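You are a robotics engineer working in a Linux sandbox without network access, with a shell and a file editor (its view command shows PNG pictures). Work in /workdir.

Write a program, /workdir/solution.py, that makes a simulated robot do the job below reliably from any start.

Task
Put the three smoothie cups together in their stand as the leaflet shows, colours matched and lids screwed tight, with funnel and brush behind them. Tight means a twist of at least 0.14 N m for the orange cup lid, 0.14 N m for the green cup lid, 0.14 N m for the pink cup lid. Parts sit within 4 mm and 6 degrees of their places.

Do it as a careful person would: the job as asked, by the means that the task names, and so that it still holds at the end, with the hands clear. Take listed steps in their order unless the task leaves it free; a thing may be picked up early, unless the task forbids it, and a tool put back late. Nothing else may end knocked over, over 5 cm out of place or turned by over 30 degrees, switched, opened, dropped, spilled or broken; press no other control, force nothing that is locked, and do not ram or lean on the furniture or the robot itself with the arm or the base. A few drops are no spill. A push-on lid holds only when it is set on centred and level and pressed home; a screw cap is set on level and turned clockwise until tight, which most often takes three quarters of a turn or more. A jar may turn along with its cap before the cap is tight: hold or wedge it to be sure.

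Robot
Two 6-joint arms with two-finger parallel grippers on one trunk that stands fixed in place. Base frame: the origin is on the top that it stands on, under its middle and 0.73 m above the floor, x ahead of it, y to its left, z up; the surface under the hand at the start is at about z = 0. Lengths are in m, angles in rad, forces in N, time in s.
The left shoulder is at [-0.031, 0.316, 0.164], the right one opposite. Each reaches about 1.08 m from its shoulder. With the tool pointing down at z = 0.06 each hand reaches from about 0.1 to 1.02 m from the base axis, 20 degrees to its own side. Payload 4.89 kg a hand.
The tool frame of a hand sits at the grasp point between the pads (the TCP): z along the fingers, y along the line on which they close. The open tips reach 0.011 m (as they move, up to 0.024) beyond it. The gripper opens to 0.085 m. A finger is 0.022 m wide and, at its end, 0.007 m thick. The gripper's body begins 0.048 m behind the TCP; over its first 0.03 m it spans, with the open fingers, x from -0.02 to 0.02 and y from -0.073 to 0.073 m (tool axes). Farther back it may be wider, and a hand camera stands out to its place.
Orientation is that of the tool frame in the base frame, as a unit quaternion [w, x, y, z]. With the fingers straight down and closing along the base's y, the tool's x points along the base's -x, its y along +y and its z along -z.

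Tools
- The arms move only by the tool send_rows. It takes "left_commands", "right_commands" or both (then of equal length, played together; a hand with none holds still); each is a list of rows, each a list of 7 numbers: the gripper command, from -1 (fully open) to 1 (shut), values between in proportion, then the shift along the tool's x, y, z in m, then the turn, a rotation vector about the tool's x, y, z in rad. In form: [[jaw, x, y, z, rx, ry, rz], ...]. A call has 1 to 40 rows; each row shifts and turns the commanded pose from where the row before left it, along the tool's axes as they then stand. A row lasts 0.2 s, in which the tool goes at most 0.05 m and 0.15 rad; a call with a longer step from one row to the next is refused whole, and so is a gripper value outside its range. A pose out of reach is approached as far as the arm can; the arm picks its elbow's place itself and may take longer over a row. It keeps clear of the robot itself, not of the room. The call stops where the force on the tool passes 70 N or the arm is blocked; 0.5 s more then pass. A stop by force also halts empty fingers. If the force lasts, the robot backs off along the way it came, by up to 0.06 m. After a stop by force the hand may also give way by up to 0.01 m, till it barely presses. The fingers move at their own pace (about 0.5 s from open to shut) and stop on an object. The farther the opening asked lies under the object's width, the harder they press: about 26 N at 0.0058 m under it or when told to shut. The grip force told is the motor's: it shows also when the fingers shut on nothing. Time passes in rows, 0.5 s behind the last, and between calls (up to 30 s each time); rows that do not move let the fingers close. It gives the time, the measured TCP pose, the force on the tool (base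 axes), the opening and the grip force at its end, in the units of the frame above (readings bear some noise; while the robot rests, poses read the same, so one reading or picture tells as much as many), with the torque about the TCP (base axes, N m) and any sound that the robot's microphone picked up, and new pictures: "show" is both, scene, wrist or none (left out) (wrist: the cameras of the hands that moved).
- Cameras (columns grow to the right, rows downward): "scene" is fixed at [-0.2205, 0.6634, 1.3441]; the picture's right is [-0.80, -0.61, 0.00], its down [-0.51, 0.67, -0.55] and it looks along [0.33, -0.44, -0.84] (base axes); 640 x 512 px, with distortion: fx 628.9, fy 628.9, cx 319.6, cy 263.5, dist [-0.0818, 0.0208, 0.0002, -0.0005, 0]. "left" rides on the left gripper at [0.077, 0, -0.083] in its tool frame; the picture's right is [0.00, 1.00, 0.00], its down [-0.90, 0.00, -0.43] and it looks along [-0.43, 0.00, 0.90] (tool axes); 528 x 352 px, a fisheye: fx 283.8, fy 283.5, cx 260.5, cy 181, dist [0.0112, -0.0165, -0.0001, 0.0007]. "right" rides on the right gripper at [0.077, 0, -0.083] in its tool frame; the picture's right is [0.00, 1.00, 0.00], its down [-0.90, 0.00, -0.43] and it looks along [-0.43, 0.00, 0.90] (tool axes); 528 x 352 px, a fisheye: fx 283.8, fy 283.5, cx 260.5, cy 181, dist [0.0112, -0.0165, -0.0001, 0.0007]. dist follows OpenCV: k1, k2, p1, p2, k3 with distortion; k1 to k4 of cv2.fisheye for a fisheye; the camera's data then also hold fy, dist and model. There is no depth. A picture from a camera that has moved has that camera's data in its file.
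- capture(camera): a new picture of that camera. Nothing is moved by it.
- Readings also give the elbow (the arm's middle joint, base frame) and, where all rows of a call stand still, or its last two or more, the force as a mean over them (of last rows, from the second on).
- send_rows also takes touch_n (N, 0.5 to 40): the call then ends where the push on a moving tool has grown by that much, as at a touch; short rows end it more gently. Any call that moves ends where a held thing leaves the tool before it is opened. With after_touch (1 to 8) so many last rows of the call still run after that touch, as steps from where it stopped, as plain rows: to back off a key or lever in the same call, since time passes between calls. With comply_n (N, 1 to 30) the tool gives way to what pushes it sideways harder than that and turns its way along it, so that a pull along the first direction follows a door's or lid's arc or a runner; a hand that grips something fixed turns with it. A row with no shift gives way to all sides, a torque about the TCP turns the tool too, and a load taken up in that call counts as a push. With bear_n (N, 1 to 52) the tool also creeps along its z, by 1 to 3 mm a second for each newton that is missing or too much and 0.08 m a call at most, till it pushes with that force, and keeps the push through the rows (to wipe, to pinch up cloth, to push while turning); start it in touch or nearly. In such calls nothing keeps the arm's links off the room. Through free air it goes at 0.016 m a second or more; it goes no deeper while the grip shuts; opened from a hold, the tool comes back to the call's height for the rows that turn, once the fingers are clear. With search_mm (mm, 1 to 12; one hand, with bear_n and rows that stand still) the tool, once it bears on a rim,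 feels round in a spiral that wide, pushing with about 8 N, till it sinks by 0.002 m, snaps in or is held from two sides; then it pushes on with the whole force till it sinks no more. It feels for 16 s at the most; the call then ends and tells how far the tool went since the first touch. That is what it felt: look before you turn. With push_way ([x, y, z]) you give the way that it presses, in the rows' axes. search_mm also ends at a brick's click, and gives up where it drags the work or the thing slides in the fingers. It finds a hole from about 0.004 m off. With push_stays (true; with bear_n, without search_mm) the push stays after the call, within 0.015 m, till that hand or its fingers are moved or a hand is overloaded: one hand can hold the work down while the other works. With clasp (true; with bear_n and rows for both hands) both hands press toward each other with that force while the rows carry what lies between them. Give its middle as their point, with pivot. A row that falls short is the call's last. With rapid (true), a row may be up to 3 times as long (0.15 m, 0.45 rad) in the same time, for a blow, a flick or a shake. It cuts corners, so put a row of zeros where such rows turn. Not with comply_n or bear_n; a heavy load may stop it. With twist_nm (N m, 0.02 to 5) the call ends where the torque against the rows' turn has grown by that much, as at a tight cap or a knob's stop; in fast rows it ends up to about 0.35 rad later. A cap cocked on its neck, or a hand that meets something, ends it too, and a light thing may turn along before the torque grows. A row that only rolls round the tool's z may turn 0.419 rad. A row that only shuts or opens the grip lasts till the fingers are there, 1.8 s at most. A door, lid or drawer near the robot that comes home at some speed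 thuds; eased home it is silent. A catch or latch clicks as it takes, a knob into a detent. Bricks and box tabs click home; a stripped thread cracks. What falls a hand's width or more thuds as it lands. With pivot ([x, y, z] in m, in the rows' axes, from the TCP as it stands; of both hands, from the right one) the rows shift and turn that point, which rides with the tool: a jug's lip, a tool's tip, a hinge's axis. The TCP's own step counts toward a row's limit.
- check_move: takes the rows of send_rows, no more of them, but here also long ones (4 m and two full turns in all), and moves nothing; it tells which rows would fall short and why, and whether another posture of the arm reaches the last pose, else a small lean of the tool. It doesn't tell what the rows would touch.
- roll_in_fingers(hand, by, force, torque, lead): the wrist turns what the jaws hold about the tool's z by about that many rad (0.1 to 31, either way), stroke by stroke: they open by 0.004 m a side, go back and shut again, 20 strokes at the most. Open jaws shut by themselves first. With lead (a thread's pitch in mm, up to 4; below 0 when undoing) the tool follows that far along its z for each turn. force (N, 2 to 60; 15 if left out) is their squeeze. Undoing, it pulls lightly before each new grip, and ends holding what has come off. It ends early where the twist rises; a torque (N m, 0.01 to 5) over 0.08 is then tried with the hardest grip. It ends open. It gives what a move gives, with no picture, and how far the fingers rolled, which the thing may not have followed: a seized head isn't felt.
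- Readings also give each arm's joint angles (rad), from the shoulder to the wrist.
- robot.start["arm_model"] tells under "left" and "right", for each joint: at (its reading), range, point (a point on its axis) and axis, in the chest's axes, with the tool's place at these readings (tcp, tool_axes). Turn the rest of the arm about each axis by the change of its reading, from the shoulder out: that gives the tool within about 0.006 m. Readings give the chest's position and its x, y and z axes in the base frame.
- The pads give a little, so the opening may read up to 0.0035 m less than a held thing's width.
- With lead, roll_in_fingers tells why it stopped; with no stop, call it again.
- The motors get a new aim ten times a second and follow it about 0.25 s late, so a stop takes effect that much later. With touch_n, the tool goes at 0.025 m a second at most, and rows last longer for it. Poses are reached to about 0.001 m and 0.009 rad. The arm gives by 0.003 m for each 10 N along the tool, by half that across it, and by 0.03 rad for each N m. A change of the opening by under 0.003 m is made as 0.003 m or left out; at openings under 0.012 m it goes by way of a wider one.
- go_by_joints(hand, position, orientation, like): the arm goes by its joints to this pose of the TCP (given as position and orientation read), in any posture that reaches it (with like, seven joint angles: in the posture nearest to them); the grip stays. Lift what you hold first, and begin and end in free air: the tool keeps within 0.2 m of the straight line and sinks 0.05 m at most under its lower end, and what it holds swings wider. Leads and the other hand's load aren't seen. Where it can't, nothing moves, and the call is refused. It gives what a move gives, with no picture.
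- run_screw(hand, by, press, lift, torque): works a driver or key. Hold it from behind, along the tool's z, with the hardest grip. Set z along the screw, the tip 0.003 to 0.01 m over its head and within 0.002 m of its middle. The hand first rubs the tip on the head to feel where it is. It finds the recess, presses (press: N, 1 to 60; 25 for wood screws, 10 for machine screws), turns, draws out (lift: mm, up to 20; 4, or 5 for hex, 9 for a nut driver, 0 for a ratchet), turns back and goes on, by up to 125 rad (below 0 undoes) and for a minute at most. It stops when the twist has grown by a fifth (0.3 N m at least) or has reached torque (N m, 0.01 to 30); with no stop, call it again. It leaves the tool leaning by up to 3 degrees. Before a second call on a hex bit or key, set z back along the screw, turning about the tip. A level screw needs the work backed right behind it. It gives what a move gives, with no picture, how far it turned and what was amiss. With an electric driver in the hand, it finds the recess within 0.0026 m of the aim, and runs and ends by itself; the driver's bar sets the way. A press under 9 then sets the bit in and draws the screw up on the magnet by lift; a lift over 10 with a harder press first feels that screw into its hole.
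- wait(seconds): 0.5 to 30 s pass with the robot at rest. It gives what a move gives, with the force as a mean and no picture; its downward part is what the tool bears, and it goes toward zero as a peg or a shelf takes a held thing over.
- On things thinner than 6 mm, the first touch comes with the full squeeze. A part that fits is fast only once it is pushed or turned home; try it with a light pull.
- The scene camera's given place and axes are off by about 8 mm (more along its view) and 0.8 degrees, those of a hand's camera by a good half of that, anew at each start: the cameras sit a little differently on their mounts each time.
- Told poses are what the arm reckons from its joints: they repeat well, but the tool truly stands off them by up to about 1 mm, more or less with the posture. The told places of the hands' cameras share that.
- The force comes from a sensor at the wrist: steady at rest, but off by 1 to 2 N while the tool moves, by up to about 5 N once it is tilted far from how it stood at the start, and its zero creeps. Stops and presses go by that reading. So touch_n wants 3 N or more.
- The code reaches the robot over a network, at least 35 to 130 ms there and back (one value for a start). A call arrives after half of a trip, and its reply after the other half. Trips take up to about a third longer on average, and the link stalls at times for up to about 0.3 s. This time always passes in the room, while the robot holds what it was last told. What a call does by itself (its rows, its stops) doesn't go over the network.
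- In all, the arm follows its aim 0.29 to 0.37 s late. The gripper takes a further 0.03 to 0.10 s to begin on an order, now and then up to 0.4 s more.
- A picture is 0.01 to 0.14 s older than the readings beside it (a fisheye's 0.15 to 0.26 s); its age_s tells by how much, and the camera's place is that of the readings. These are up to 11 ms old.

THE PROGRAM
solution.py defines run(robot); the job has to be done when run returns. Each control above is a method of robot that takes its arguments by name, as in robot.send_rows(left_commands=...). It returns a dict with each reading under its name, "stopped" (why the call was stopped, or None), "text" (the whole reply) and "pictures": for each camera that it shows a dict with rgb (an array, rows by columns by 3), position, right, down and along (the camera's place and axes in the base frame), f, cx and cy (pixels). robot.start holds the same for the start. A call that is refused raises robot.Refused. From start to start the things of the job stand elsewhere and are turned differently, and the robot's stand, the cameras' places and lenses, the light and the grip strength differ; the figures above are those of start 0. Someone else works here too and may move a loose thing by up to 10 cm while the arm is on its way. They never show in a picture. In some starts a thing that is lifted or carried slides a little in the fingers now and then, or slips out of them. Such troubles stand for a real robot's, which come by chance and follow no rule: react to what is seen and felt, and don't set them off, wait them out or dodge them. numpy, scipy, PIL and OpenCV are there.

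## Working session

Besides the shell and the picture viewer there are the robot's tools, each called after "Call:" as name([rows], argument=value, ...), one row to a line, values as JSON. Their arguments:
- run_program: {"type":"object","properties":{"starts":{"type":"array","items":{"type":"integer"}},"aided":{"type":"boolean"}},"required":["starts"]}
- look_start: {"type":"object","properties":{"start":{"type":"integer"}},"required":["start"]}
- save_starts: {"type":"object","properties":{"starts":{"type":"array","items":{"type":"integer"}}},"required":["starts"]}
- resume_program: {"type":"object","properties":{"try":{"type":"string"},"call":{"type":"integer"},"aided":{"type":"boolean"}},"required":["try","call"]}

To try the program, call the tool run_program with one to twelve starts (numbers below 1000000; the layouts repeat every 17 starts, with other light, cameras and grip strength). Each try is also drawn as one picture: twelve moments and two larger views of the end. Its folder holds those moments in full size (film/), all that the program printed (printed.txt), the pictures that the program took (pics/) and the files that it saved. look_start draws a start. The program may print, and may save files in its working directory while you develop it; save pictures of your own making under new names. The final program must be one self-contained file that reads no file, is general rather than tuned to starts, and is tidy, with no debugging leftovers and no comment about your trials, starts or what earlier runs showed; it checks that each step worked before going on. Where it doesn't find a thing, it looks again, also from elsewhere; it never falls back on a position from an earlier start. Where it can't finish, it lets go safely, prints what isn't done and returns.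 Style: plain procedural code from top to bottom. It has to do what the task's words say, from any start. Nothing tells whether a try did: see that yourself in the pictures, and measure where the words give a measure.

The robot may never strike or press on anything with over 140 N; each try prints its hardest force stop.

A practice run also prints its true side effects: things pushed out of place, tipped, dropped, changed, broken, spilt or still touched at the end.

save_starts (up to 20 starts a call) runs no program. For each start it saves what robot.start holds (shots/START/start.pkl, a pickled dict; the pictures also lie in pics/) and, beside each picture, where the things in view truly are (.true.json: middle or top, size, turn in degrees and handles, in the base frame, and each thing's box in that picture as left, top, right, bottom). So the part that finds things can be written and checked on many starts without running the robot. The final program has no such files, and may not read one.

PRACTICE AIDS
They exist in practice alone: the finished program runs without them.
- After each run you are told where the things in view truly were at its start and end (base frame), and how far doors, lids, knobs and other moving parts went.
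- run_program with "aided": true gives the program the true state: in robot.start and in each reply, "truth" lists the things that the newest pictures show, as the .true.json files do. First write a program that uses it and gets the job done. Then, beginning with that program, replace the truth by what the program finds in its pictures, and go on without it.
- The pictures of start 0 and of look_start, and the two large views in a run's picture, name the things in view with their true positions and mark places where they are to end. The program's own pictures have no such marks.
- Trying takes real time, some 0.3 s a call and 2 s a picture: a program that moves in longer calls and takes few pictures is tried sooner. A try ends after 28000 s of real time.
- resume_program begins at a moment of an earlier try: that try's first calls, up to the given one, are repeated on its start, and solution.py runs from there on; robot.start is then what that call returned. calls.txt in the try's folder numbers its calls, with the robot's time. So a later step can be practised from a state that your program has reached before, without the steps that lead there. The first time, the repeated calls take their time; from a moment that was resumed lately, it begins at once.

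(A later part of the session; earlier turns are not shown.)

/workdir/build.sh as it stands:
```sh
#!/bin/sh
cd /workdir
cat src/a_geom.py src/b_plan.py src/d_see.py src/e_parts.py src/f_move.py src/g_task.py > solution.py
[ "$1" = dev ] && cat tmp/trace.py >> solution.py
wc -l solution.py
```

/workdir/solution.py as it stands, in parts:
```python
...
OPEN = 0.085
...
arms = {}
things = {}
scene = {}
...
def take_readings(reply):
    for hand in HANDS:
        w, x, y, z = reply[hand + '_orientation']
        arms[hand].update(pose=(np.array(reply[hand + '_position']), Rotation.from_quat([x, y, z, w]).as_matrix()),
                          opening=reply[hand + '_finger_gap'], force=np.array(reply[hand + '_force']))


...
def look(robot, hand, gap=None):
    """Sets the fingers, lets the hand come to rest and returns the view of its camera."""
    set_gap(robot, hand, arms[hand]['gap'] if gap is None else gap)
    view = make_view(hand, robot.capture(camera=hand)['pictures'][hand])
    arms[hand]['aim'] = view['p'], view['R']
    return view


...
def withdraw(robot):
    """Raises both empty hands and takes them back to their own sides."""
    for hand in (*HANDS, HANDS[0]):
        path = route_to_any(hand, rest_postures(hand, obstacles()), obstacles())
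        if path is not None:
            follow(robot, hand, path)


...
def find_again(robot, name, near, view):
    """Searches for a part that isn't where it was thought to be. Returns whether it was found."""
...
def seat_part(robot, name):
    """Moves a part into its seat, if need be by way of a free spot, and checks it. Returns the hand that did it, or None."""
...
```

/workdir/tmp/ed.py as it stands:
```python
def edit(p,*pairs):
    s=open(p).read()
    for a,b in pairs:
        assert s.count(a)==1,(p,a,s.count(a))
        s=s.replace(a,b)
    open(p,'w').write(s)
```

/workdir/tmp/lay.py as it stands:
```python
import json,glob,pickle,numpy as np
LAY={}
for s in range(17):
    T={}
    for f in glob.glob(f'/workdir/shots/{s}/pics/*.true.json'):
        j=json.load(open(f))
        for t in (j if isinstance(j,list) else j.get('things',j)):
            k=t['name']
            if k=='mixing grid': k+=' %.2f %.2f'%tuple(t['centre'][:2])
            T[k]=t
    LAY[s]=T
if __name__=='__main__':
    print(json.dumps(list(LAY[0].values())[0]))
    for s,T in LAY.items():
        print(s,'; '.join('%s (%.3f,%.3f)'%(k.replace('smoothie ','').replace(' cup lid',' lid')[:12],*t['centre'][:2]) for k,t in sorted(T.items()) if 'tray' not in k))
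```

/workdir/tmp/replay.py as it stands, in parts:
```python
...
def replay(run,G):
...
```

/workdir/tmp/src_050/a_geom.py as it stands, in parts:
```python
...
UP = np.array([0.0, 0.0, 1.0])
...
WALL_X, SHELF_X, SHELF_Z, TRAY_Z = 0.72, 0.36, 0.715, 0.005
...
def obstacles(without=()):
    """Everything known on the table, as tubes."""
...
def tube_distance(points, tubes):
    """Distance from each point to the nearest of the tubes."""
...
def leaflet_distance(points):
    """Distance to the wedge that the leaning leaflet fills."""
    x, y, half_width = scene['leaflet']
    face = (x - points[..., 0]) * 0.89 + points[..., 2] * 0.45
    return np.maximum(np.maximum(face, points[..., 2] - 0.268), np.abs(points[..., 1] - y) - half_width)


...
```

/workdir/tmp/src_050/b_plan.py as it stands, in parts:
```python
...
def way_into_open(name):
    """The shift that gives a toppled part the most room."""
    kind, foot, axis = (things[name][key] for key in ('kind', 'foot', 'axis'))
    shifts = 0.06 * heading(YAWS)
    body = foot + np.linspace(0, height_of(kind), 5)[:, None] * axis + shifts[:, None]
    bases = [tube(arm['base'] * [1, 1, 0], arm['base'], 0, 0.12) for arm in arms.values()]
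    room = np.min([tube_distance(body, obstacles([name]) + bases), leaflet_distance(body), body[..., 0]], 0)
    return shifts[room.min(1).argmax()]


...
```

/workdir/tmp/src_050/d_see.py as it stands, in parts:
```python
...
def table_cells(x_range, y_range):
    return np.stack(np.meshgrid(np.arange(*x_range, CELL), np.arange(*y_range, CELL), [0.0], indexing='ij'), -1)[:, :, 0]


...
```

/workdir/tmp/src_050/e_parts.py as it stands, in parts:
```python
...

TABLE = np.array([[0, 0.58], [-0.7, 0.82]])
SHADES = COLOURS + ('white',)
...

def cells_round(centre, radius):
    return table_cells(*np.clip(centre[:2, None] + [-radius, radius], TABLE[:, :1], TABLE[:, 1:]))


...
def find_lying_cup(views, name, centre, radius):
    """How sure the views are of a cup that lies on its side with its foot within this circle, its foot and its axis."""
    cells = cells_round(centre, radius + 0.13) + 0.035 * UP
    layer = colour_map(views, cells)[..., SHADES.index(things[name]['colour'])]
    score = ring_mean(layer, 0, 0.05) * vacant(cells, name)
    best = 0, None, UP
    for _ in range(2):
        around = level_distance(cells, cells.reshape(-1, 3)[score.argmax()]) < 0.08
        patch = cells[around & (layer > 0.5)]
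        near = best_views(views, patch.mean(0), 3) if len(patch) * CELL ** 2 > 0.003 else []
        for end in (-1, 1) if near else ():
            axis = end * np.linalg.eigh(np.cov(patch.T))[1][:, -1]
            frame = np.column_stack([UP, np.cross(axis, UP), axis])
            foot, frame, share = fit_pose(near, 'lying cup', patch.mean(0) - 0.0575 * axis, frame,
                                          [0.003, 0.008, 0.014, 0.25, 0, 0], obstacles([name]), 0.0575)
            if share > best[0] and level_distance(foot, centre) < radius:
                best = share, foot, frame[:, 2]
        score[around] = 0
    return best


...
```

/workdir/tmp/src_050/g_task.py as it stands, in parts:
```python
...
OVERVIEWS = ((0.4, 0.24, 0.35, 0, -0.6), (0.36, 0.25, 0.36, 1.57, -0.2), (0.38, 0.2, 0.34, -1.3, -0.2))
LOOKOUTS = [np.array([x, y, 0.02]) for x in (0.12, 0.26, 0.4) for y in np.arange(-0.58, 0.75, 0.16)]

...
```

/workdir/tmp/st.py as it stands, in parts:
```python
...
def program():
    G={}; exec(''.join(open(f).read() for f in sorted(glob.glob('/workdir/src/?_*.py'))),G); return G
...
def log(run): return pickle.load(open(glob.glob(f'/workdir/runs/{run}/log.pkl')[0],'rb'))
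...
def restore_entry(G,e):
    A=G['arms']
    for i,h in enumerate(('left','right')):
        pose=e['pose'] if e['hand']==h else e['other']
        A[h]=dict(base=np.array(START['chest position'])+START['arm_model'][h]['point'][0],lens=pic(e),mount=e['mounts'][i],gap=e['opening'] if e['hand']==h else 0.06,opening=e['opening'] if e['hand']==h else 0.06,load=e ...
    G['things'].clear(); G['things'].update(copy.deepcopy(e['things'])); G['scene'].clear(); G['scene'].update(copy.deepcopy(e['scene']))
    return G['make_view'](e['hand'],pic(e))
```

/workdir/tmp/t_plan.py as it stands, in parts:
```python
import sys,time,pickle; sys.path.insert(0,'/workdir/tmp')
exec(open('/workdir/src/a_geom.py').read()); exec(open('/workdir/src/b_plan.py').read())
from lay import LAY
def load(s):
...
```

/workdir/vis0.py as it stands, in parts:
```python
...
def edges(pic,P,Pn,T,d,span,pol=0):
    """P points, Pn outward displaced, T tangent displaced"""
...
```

View /workdir/tmp/a.png

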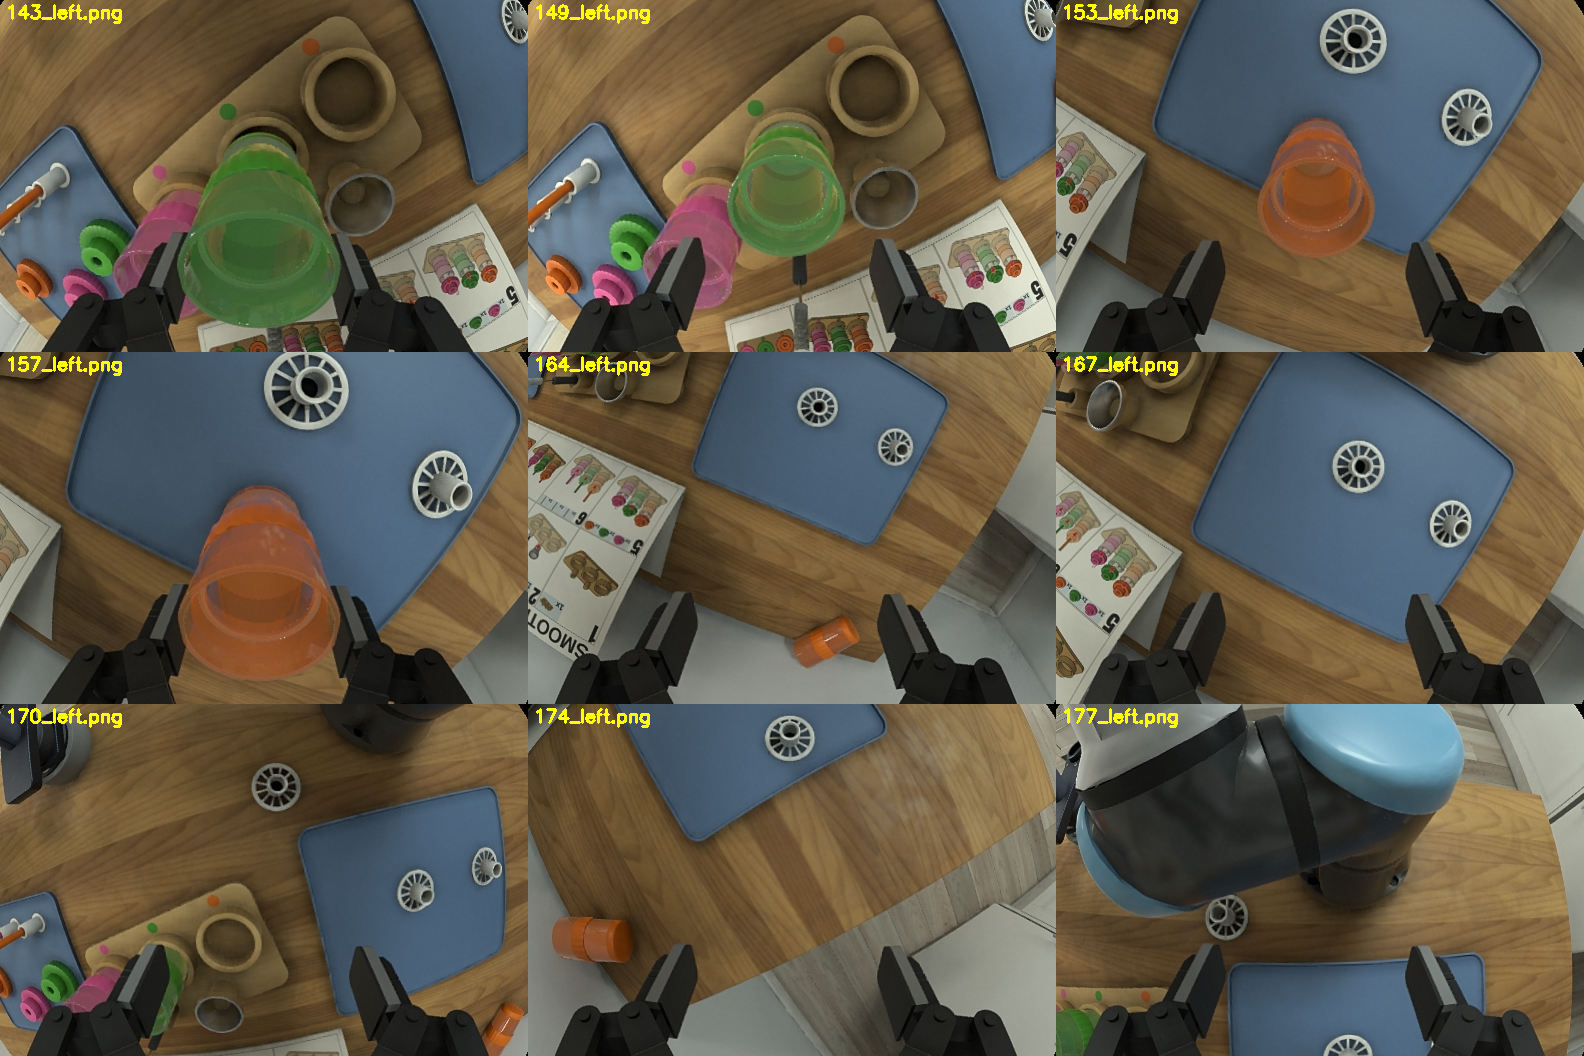

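```bash
cd /workdir && export OMP_NUM_THREADS=1; grep -n "TABLE\b\|LOOKOUTS\|WALL_X" src/*.py; grep -n "def leaflet_distance" -A12 src/a_geom.py; cat tmp/resume.py; cat > tmp/e51.py <<'EOF'
import sys; sys.path.insert(0,'tmp')
from ed import edit
edit('src/e_parts.py',("TABLE = np.array([[0, 0.58], [-0.7, 0.82]])","TABLE = np.array([[0, WALL_X + 0.03], [-0.7, 0.82]])"))
edit('src/g_task.py',("for x in (0.12, 0.26, 0.4) for y","for x in (0.12, 0.26, 0.4, 0.56) for y"))
EOF
python3 tmp/e51.py; cat > tmp/t_wall.py <<'EOF'
import sys,pickle,os; sys.path.insert(0,'tmp')
import st,replay,numpy as np,cv2
G=st.program(); run='050_start1033'; UP=G['UP']
if not os.path.exists('tmp/s1033.pkl'):
    c=replay.replay(run,G); pickle.dump((G['arms'],G['things'],G['scene']),open('tmp/s1033.pkl','wb'))
for k,v in zip(('arms','things','scene'),pickle.load(open('tmp/s1033.pkl','rb'))): G[k].update(v)
T=G['things']
for t in T.values(): t['home']=t['foot']
for n,pl in (('funnel',G['PEG']),('brush',G['SOCKET']),('pink cup',G['RINGS'][2]),('green cup',G['RINGS'][1])):
    T[n]['place']=pl; T[n].update(foot=G['seat_of'](n),seated=True)
name='orange cup'; T[name]['place']=G['RINGS'][0]
for f in ('164','170','174'):
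    d=replay.load(f'runs/{run}/pics/{f}_left.png')
    R=replay.Rotation.from_matrix(np.column_stack([d[k] for k in ('right','down','along')])).as_matrix()@G['CAMERA_AXES'].T
    G['arms']['left']['aim']=G['arms']['left']['pose']=np.array(d['position'])-R@G['CAMERA_AT'],R
    v=G['make_view']('left',d); T[name]['foot']=None
    print(f,G['spot_part']([v],name,np.array([0.56,0.54,0.02]),0.22),T[name]['axis'].round(2))
if __name__=='__main__' and T[name]['foot'] is not None:
    print('middle',T[name]['foot']+0.0575*T[name]['axis'])
    for s in G['free_spots'](name): print(s.round(3),G['transfer_options'](name,s,0.012,G['obstacles']([name]))[:1])
    sh=G['way_into_open'](name); print(sh,len(G['foot_grips'](name,sh)))
EOF
timeout 500 python3 tmp/t_wall.py
```

```text
src/a_geom.py:22:WALL_X, SHELF_X, SHELF_Z, TRAY_Z = 0.72, 0.36, 0.715, 0.005
src/a_geom.py:255:    free = np.minimum(free, np.minimum(WALL_X - x, np.maximum(SHELF_X - x, SHELF_Z - z)) - 0.015)
src/e_parts.py:5:TABLE = np.array([[0, 0.58], [-0.7, 0.82]])
src/e_parts.py:70:    return table_cells(*np.clip(centre[:2, None] + [-radius, radius], TABLE[:, :1], TABLE[:, 1:]))
src/g_task.py:11:LOOKOUTS = [np.array([x, y, 0.02]) for x in (0.12, 0.26, 0.4) for y in np.arange(-0.58, 0.75, 0.16)]
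src/g_task.py:41:    places = [near * [1, 1, 0]] + sorted(LOOKOUTS, key=lambda point: 0.4 * covered(point) + np.linalg.norm(point - near))
238:def leaflet_distance(points):
239-    """Distance to the wedge that the leaning leaflet fills."""
240-    x, y, half_width = scene['leaflet']
241-    face = (x - points[..., 0]) * 0.89 + points[..., 2] * 0.45
242-    return np.maximum(np.maximum(face, points[..., 2] - 0.268), np.abs(points[..., 1] - y) - half_width)
243-
244-
245-def spare_room(hand, q, gap, tubes, margin, load=None, other_arm=None):
246-    """Room left beyond the safety margins for each row of joint angles; below zero is too close."""
247-    valid = np.all((q > JOINT_LOW) & (q < JOINT_HIGH), -1) & (q[..., 0] > arms[hand]['least_pan'])
248-    room = np.full(valid.shape, -1.0)
249-    if not valid.any():
250-        return room
"""build solution.py that restores the state of RUN at VIEW and runs BODY"""
import sys,pickle,base64,subprocess,zlib; sys.path.insert(0,'/workdir/tmp')
import st, numpy as np
run,n,body=sys.argv[1],int(sys.argv[2]),sys.argv[3]
G=st.program(); st.restore(G,run,n)
first=[e for e in st.log(run) if all(t['foot'] is not None for t in e['things'].values())][0]
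for k,t in G['things'].items(): t.setdefault('home',first['things'][k]['foot'])
for a in G['arms'].values():
    a['lens']=dict(a['lens'],rgb=np.zeros_like(a['lens']['rgb']))
blob=base64.b64encode(zlib.compress(pickle.dumps((G['arms'],G['things'],G['scene'])))).decode()
subprocess.run(['/workdir/build.sh'])
s=open('/workdir/solution.py').read()
s+='''
def run(robot):
    import pickle,base64,zlib
    a,t,sc=pickle.loads(zlib.decompress(base64.b64decode(%r)))
    arms.update(a); things.update(t); scene.update(sc); scene['floor']=0
    take_readings(robot.start)
    for arm in arms.values(): arm['aim']=arm['pose']; arm['gap']=min(arm['opening'],OPEN); arm['load']=None
    for th in things.values(): th.setdefault('axis',UP)
%s
    withdraw(robot)
'''%(blob,'\n'.join('    '+l for l in body.split(';;')))
open('/workdir/solution.py','w').write(s+open('/workdir/tmp/trace.py').read())
164 (np.float64(1.355525051475635), array([0.62431679, 0.65006441, 0.03437286])) [ 0.89 -0.46 -0.  ]
170 (np.float64(0.13724483146074293), array([0.50597853, 0.50310486, 0.005     ])) [ 0.89 -0.46 -0.  ]
174 (np.float64(1.09261186264308), array([0.62425941, 0.6525845 , 0.03231406])) [ 0.88 -0.47 -0.  ]
middle [0.67486291 0.62528    0.03231406]
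[0.416 0.439 0.005] []
[0.419 0.34  0.005] []
[0.414 0.538 0.005] []
[0.263 0.335 0.005] []
[0.03       0.05196152 0.        ] 2
```

```bash
cd /workdir && export OMP_NUM_THREADS=1; cat > tmp/e52.py <<'EOF'
import sys; sys.path.insert(0,'tmp')
from ed import edit
edit('src/b_plan.py',
('"""The shift that gives a toppled part the most room."""','"""The shift that gives a toppled part the most room, also from the wall and the table\'s edges."""'),
('''    room = np.min([tube_distance(body, obstacles([name]) + bases), leaflet_distance(body), body[..., 0]], 0)
''','''    inside = np.minimum(body[..., :2] - [0, -0.45], [WALL_X - 0.04, 0.7] - body[..., :2]).min(-1)
    room = np.min([tube_distance(body, obstacles([name]) + bases), leaflet_distance(body), inside], 0)
'''))
EOF
python3 tmp/e52.py; cat > tmp/t_wall2.py <<'EOF'
import sys; sys.path.insert(0,'tmp')
from t_wall import *
import time
start=T[name]['foot'].copy(),T[name]['axis'].copy()
cases=[start]+[(np.array([x,y,0.033])-0.0575*G['heading'](np.array(a)),G['heading'](np.array(a))) for x,y,a in ((0.68,0.6,1.57),(0.68,0.45,-1.57),(0.65,0.55,3.14),(0.65,0.45,0.),(0.6,0.6,0.7),(0.66,-0.3,0.3),(0.68,-0.3,1.57))]
for foot,axis in cases:
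    T[name].update(foot=foot,axis=axis); out=[]
    for i in range(6):
        o=[G['transfer_options'](name,s,0.012,G['obstacles']([name]))[:1] for s in G['free_spots'](name)]
        if any(o): out.append('OK pitch %s'%[x[0][2] for x in o if x]); break
        sh=G['way_into_open'](name); n=len(G['foot_grips'](name,sh)); out.append((sh[:2].round(2).tolist(),n))
        if not n: break
        T[name]['foot']=T[name]['foot']+sh
    print(foot.round(2),axis.round(1),out,flush=True)
EOF
timeout 550 python3 tmp/t_wall2.py
```

```text
164 (np.float64(1.355525051475635), array([0.62431679, 0.65006441, 0.03437286])) [ 0.89 -0.46 -0.  ]
170 (np.float64(0.13724483146074293), array([0.50597853, 0.50310486, 0.005     ])) [ 0.89 -0.46 -0.  ]
174 (np.float64(1.09261186264308), array([0.62425941, 0.6525845 , 0.03231406])) [ 0.88 -0.47 -0.  ]
[0.62 0.65 0.03] [ 0.9 -0.5 -0. ] [([-0.06, 0.0], 6), ([-0.05, -0.03], 8), 'OK pitch [-1.5, -1.5, -1.5, -1.5]']
[0.68 0.54 0.03] [0. 1. 0.] [([-0.06, -0.02], 0)]
[0.68 0.51 0.03] [ 0. -1.  0.] [([-0.06, 0.0], 0)]
[0.71 0.55 0.03] [-1.  0.  0.] ['OK pitch [-0.75, -0.75, -0.75, -0.75]']
[0.59 0.45 0.03] [1. 0. 0.] [([-0.06, 0.0], 6), ([-0.06, 0.0], 10), 'OK pitch [-1.5, -1.5, -1.5, -1.5]']
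[0.56 0.56 0.03] [0.8 0.6 0. ] ['OK pitch [1.25, 1.25, 1.25, 1.25]']
[ 0.61 -0.32  0.03] [1.  0.3 0. ] [([-0.06, 0.0], 6), ([-0.06, 0.0], 13), ([-0.04, -0.04], 19), 'OK pitch [1.25]']
[ 0.68 -0.36  0.03] [0. 1. 0.] [([-0.06, 0.0], 0)]
```

```bash
cd /workdir && export OMP_NUM_THREADS=1; cat > tmp/resume1033.py <<'EOF'
import sys,base64,subprocess,zlib; sys.path.insert(0,'/workdir/tmp')
from t_wall import *
for a in G['arms'].values(): a['lens']=dict(a['lens'],rgb=np.zeros_like(a['lens']['rgb']))
blob=base64.b64encode(zlib.compress(pickle.dumps((G['arms'],G['things'],G['scene'])))).decode()
subprocess.run(['/workdir/build.sh'])
s=open('/workdir/solution.py').read()+'''
def run(robot):
    import pickle,base64,zlib
    a,t,sc=pickle.loads(zlib.decompress(base64.b64decode(%r)))
    arms.update(a); things.update(t); scene.update(sc); scene['floor']=0
    take_readings(robot.start)
    for arm in arms.values(): arm['aim']=arm['pose']; arm['gap']=min(arm['opening'],OPEN); arm['load']=None
    print(find_again(robot,'orange cup',arms['left']['pose'][0],look(robot,'left')))
    print(seat_part(robot,'orange cup'))
    withdraw(robot)
'''%blob
open('/workdir/solution.py','w').write(s+open('/workdir/tmp/trace.py').read())
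EOF
timeout 300 python3 tmp/resume1033.py | tail -1
```

```text
174 (np.float64(1.09261186264308), array([0.62425941, 0.6525845 , 0.03231406])) [ 0.88 -0.47 -0.  ]
```

Call:
resume_program(try="050_start1033", call=136, aided=true)

```text
start 1033: the program ran to its end; ended at 416 s after 87 calls; force stops 0; side effects: none; picture: runs/051_start1033/film.png
truly, at the start (base frame, m): smoothie cup stand middle [0.338, 0.083, 0.026], turned -80.0 degrees; orange smoothie cup middle [0.413, 0.438, 0.063], turned -88.0 degrees; mixing grid middle [0.31, 0.545, 0.021], turned -88.0 degrees; orange smoothie straw middle [0.226, -0.138, 0.091], turned -94.0 degrees; green smoothie cup middle [0.416, 0.338, 0.063], turned -88.0 degrees; mixing grid middle [0.148, 0.266, 0.016], turned 122.0 degrees; green smoothie straw middle [0.216, -0.278, 0.091], turned -94.0 degrees; pink smoothie cup middle [0.411, 0.538, 0.063], turned -88.0 degrees; mixing grid middle [0.314, 0.416, 0.021], turned -88.0 degrees; pink smoothie straw middle [0.221, -0.208, 0.091], turned -94.0 degrees; filling funnel middle [0.261, 0.334, 0.032], turned -88.0 degrees; straw brush middle [0.211, -0.348, 0.082], turned -94.0 degrees; orange cup lid middle [0.316, -0.355, 0.024], turned -94.0 degrees; green cup lid middle [0.331, -0.146, 0.024], turned -94.0 degrees; pink cup lid middle [0.373, -0.254, 0.024], turned -94.0 degrees; smoothie cup leaflet middle [0.604, 0.073, 0.133], turned -90.0 degrees
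truly, at the end (base frame, m): smoothie cup stand middle [0.338, 0.083, 0.026], turned -80.0 degrees; orange smoothie cup middle [0.305, 0.168, 0.073], turned -160.0 degrees; mixing grid middle [0.31, 0.545, 0.021], turned -88.0 degrees; orange smoothie straw middle [0.226, -0.138, 0.091], turned -94.0 degrees; green smoothie cup middle [0.32, 0.079, 0.073], turned -163.0 degrees; mixing grid middle [0.148, 0.266, 0.016], turned 122.0 degrees; green smoothie straw middle [0.216, -0.278, 0.091], turned -94.0 degrees; pink smoothie cup middle [0.335, -0.009, 0.073], turned -144.0 degrees; mixing grid middle [0.314, 0.416, 0.021], turned -88.0 degrees; pink smoothie straw middle [0.221, -0.208, 0.091], turned -94.0 degrees; filling funnel middle [0.382, 0.136, 0.042], turned -118.0 degrees; straw brush middle [0.397, 0.047, 0.092], turned -49.0 degrees; orange cup lid middle [0.316, -0.355, 0.024], turned -94.0 degrees; green cup lid middle [0.331, -0.146, 0.024], turned -94.0 degrees; pink cup lid middle [0.373, -0.254, 0.024], turned -94.0 degrees; juicing machine parts tray middle [0.568, 0.418, 0.745], turned 90.0 degrees
True
left
t 416 calls 87 views 17 again:orange cup:True | shift_part@seat_part orange cup | slid:cup:[4, 0, -2]
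```

```bash
cd /workdir && export OMP_NUM_THREADS=1; ./build.sh; cat > tmp/t_tab.py <<'EOF'
import sys,glob,os; sys.path.insert(0,'tmp')
import st, numpy as np
G=st.program(); part=int(sys.argv[1]); NEW=G['TABLE'].copy(); OLD=np.array([[0,0.58],[-0.7,0.82]])
runs=[os.path.basename(os.path.dirname(p)) for p in sorted(glob.glob('runs/04[679]*/log.pkl'))][part::2]
for run in runs:
    L=st.log(run); S=[n for n,e in enumerate(L) if e['tag'].startswith('survey')]; ref=L[S[-1]+1]
    views=[st.restore_entry(G,dict(L[n],mounts=ref['mounts'],things=ref['things'],scene=ref['scene'])) for n in S[:12]]
    res=[]
    for tab in (OLD,NEW):
        G['TABLE']=tab
        for t in G['things'].values(): t['foot']=None
        r={}
        for name in G['things']:
            sure,f=G['spot_part'](views,name,G['on_stand']((0,0),0),1)
            kind=G['things'][name]['kind']
            right=f is not None and min(G['level_distance'](f,t['foot']) for n,t in ref['things'].items() if n==name or kind==t['kind']=='grid')<0.016
            if not (right and sure>=1): r[name]=(round(float(sure),2),'right' if right else 'WRONG %s'%(f is not None and f[:2].round(2)))
        res.append(r)
    print(run,'same' if res[0]==res[1] else 'old %s'%res[0],res[1],flush=True)
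EOF
timeout 570 python3 tmp/t_tab.py 0 > tmp/o0.txt 2>&1 & timeout 570 python3 tmp/t_tab.py 1 > tmp/o1.txt 2>&1; wait; sort tmp/o0.txt tmp/o1.txt
```

```text
1747 solution.py
046_start1003 old {} {'third grid': (0.11, 'WRONG [ 0.75 -0.25]')}
046_start151 same {'pink cup': (0.91, 'WRONG [0.41 0.73]')}
046_start152 same {}
046_start153 same {}
046_start154 same {'third grid': (0.84, 'right')}
046_start155 same {}
046_start156 old {} {'third grid': (0.1, 'WRONG [0.75 0.61]')}
046_start157 same {'pink cup': (0.98, 'WRONG [0.4  0.76]')}
046_start158 same {'second grid': (0.92, 'right'), 'third grid': (0.92, 'right')}
046_start159 same {'pink cup': (0.73, 'WRONG [0.41 0.63]')}
046_start160 same {'pink cup': (0.81, 'WRONG [0.4  0.73]')}
046_start161 old {'third grid': (0.56, 'right')} {'third grid': (0.36, 'WRONG [-0.01  0.03]')}
047_start155 same {}
047_start162 same {'pink cup': (0.91, 'right')}
047_start163 same {}
047_start164 same {'pink cup': (0.9, 'right')}
047_start165 same {'pink cup': (0.82, 'right')}
047_start166 same {}
047_start167 same {}
047_start168 same {'pink cup': (0.94, 'WRONG [0.42 0.72]')}
047_start169 same {}
047_start170 old {'first grid': (0.82, 'right'), 'second grid': (0.82, 'right'), 'third grid': (0.82, 'right')} {'first grid': (0.1, 'WRONG [ 0.75 -0.25]'), 'second grid': (0.1, 'WRONG [ 0.75 -0.25]'), 'third grid': (0.1, 'WRONG [ 0.75 -0.25]')}
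047_start171 same {'first grid': (0.99, 'right'), 'second grid': (0.99, 'right'), 'third grid': (0.99, 'right')}
047_start173 old {'third grid': (0.93, 'right')} {'third grid': (0.15, 'WRONG [ 0.75 -0.62]')}
049_start1022 old {'third grid': (0.75, 'right')} {'third grid': (0.18, 'WRONG [0.75 0.6 ]')}
```

```bash
cd /workdir && export OMP_NUM_THREADS=1; cat > tmp/e53.py <<'EOF'
import sys; sys.path.insert(0,'tmp')
from ed import edit
edit('src/e_parts.py',
("TABLE = np.array([[0, WALL_X + 0.03], [-0.7, 0.82]])\n",
"""# Where parts are looked for (ranges of x and y); a toppled cup may roll as far as the wall.
TABLE = np.array([[0, 0.58], [-0.7, 0.82]])
WHOLE_TABLE = np.array([[0, WALL_X + 0.03], TABLE[1]])
"""),
('''def cells_round(centre, radius):
    return table_cells(*np.clip(centre[:2, None] + [-radius, radius], TABLE[:, :1], TABLE[:, 1:]))
''','''def cells_round(centre, radius, area=TABLE):
    low, high = area[:, :1], area[:, 1:]
    return table_cells(*np.clip(np.clip(centre[:2, None], low, high) + [-radius, radius], low, high))
'''),
("cells_round(centre, radius + 0.13) + 0.035 * UP","cells_round(centre, radius + 0.13, WHOLE_TABLE) + 0.035 * UP"))
EOF
python3 tmp/e53.py; diff -r tmp/src_050 src; awk 'length>125' src/*.py
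sed -i "s/for tab in (OLD,NEW):/for tab in (OLD,WIDE):/; s/G\['TABLE'\]=tab/G['WHOLE_TABLE']=tab/; s/NEW=G\['TABLE'\].copy()/WIDE=G['WHOLE_TABLE'].copy()/" tmp/t_tab.py
timeout 500 python3 tmp/t_tab.py 0 > tmp/o0.txt 2>&1 & timeout 500 python3 tmp/t_tab.py 1 > tmp/o1.txt 2>&1; wait; sort tmp/o0.txt tmp/o1.txt | awk '{print $2}' | sort | uniq -c; grep -h old tmp/o0.txt tmp/o1.txt
```

```text
diff -r tmp/src_050/b_plan.py src/b_plan.py
213c213
<     """The shift that gives a toppled part the most room."""
---
>     """The shift that gives a toppled part the most room, also from the wall and the table's edges."""
218c218,219
<     room = np.min([tube_distance(body, obstacles([name]) + bases), leaflet_distance(body), body[..., 0]], 0)
---
>     inside = np.minimum(body[..., :2] - [0, -0.45], [WALL_X - 0.04, 0.7] - body[..., :2]).min(-1)
>     room = np.min([tube_distance(body, obstacles([name]) + bases), leaflet_distance(body), inside], 0)
diff -r tmp/src_050/e_parts.py src/e_parts.py
4a5
> # Where parts are looked for (ranges of x and y); a toppled cup may roll as far as the wall.
5a7
> WHOLE_TABLE = np.array([[0, WALL_X + 0.03], TABLE[1]])
69,70c71,73
< def cells_round(centre, radius):
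<     return table_cells(*np.clip(centre[:2, None] + [-radius, radius], TABLE[:, :1], TABLE[:, 1:]))
---
> def cells_round(centre, radius, area=TABLE):
>     low, high = area[:, :1], area[:, 1:]
>     return table_cells(*np.clip(np.clip(centre[:2, None], low, high) + [-radius, radius], low, high))
100c103
<     cells = cells_round(centre, radius + 0.13) + 0.035 * UP
---
>     cells = cells_round(centre, radius + 0.13, WHOLE_TABLE) + 0.035 * UP
diff -r tmp/src_050/g_task.py src/g_task.py
11c11
< LOOKOUTS = [np.array([x, y, 0.02]) for x in (0.12, 0.26, 0.4) for y in np.arange(-0.58, 0.75, 0.16)]
---
> LOOKOUTS = [np.array([x, y, 0.02]) for x in (0.12, 0.26, 0.4, 0.56) for y in np.arange(-0.58, 0.75, 0.16)]
     25 same
```

```bash
cd /workdir && export OMP_NUM_THREADS=1; timeout 200 python3 tmp/fake.py 0 13; grep -l "draw_out" runs/04*/trace.txt; grep -h "find_lying_cup\|draw_out\|shift_part\|look_at" runs/051_start1033/trace.txt | cut -c1-170; timeout 300 python3 tmp/resume1033.py | tail -3
```

```text
0 16s survey views 12 OK t 554 calls 367 views 89  
13 15s survey views 12 OK t 553 calls 367 views 89  
runs/044_start1006/trace.txt
runs/045_start1003/trace.txt
    find_lying_cup (view0) orange cup [0.4085 0.4196 0.3320] 0.130 -> (0,None,[0.0000 0.0000 1.0000])  0.3s
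    look_at [0.4085 0.4196 0.0000] 0.320
    look_at  -> (view1)  0.1s
    find_lying_cup (view1) orange cup [0.4085 0.4196 0.0000] 0.220 -> (0,None,[0.0000 0.0000 1.0000])  0.1s
    look_at [0.5600 0.3800 0.0200] 0.320
    look_at  -> (view2)  0.1s
    find_lying_cup (view2) orange cup [0.5600 0.3800 0.0200] 0.220 -> (0,None,[0.0000 0.0000 1.0000])  0.1s
    look_at [0.5600 0.5400 0.0200] 0.320
    look_at  -> (view3)  0.1s
    find_lying_cup (view3) orange cup [0.5600 0.5400 0.0200] 0.220 -> (0.710,[0.6254 0.6527 0.0334],[0.8767 -0.4811 -0.0000])  0.8s
  shift_part orange cup ([0.4158 0.4385 0.0050],[0.4187 0.3398 0.0050],[0.4135 0.5380 0.0050],[0.2631 0.3352 0.0050])
  shift_part  -> False  0.4s
  draw_out orange cup
        find_lying_cup (view4) orange cup [0.5654 0.6527 0.0334] 0.130 -> (0.709,[0.5747 0.6349 0.0292],[0.9042 -0.4271 -0.0000])  1.4s
  draw_out  -> True  1.8s
  shift_part orange cup ([0.4158 0.4385 0.0050],[0.4187 0.3398 0.0050],[0.4135 0.5380 0.0050],[0.2631 0.3352 0.0050])
  shift_part  -> False  0.5s
  draw_out orange cup
        find_lying_cup (view5) orange cup [0.5147 0.6349 0.0292] 0.130 -> (0.667,[0.5192 0.6447 0.0297],[0.9037 -0.4282 -0.0000])  1.5s
  draw_out  -> True  2.0s
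  shift_part orange cup ([0.4158 0.4385 0.0050],[0.4187 0.3398 0.0050],[0.4135 0.5380 0.0050],[0.2631 0.3352 0.0050])
  shift_part  -> False  0.8s
  draw_out orange cup
        find_lying_cup (view6) orange cup [0.4768 0.6023 0.0297] 0.130 -> (0.680,[0.4864 0.6200 0.0297],[0.9042 -0.4272 0.0000])  1.5s
  draw_out  -> True  1.9s
  shift_part orange cup ([0.4158 0.4385 0.0050],[0.4187 0.3398 0.0050],[0.4135 0.5380 0.0050],[0.2631 0.3352 0.0050])
      find_lying_cup (view7) orange cup [0.4864 0.6200 0.0297] 0.012 -> (0.721,[0.4826 0.6205 0.0299],[0.9040 -0.4276 0.0000])  1.3s
        find_lying_cup (view10) orange cup [0.4158 0.4385 0.0050] 0.130 -> (0.276,[0.3515 0.4360 0.0349],[0.5533 -0.8330 -0.0000])  0.7s
        look_at [0.4158 0.4385 0.0000] 0.320
        look_at  -> (view11)  0.1s
  shift_part  -> True  3.4s
164 (np.float64(1.355525051475635), array([0.62431679, 0.65006441, 0.03437286])) [ 0.89 -0.46 -0.  ]
170 (np.float64(0.13724483146074284), array([0.50597853, 0.50310486, 0.005     ])) [ 0.89 -0.46 -0.  ]
174 (np.float64(1.09261186264308), array([0.62425941, 0.6525845 , 0.03231406])) [ 0.88 -0.47 -0.  ]
```

Call:
resume_program(try="050_start1033", call=136, aided=true)

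```text
start 1033: the program ran to its end; ended at 396 s after 76 calls; force stops 0; side effects: none; picture: runs/052_start1033/film.png
truly, at the start (base frame, m): smoothie cup stand middle [0.338, 0.083, 0.026], turned -80.0 degrees; orange smoothie cup middle [0.413, 0.438, 0.063], turned -88.0 degrees; mixing grid middle [0.31, 0.545, 0.021], turned -88.0 degrees; orange smoothie straw middle [0.226, -0.138, 0.091], turned -94.0 degrees; green smoothie cup middle [0.416, 0.338, 0.063], turned -88.0 degrees; mixing grid middle [0.148, 0.266, 0.016], turned 122.0 degrees; green smoothie straw middle [0.216, -0.278, 0.091], turned -94.0 degrees; pink smoothie cup middle [0.411, 0.538, 0.063], turned -88.0 degrees; mixing grid middle [0.314, 0.416, 0.021], turned -88.0 degrees; pink smoothie straw middle [0.221, -0.208, 0.091], turned -94.0 degrees; filling funnel middle [0.261, 0.334, 0.032], turned -88.0 degrees; straw brush middle [0.211, -0.348, 0.082], turned -94.0 degrees; orange cup lid middle [0.316, -0.355, 0.024], turned -94.0 degrees; green cup lid middle [0.331, -0.146, 0.024], turned -94.0 degrees; pink cup lid middle [0.373, -0.254, 0.024], turned -94.0 degrees; smoothie cup leaflet middle [0.604, 0.073, 0.133], turned -90.0 degrees
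truly, at the end (base frame, m): smoothie cup stand middle [0.338, 0.083, 0.026], turned -80.0 degrees; orange smoothie cup middle [0.305, 0.168, 0.073], turned -153.0 degrees; mixing grid middle [0.31, 0.545, 0.021], turned -88.0 degrees; orange smoothie straw middle [0.226, -0.138, 0.091], turned -94.0 degrees; green smoothie cup middle [0.32, 0.079, 0.073], turned -163.0 degrees; mixing grid middle [0.148, 0.266, 0.016], turned 122.0 degrees; green smoothie straw middle [0.216, -0.278, 0.091], turned -94.0 degrees; pink smoothie cup middle [0.335, -0.009, 0.073], turned -144.0 degrees; mixing grid middle [0.314, 0.416, 0.021], turned -88.0 degrees; pink smoothie straw middle [0.221, -0.208, 0.091], turned -94.0 degrees; filling funnel middle [0.382, 0.136, 0.042], turned -118.0 degrees; straw brush middle [0.397, 0.047, 0.092], turned -49.0 degrees; orange cup lid middle [0.316, -0.355, 0.024], turned -94.0 degrees; green cup lid middle [0.331, -0.146, 0.024], turned -94.0 degrees; pink cup lid middle [0.373, -0.254, 0.024], turned -94.0 degrees; juicing machine parts tray middle [0.568, 0.418, 0.745], turned 90.0 degrees
True
left
t 396 calls 76 views 16 again:orange cup:True | shift_part@seat_part orange cup | slid:cup:[1, 1, 3] | slid:cup:[1, 1, -3]
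```

```bash
cd /workdir && ./build.sh && cp solution.py tmp/solution_053.py && rm -rf tmp/src_053 && cp -r src tmp/src_053 && python3 -m py_compile solution.py && md5sum solution.py && grep -n "\bopen(\|pickle\|imwrite\|truth\|print(" solution.py; awk 'length>125' solution.py
```

```text
1750 solution.py
4a0c70f6c2654b6c84f39cc103ed942c  solution.py
1742:        print('A move was refused:', refusal)
1750:    print('Not done: ' + ', '.join(undone) if undone else 'All parts are in place and the lids are tight.')
```

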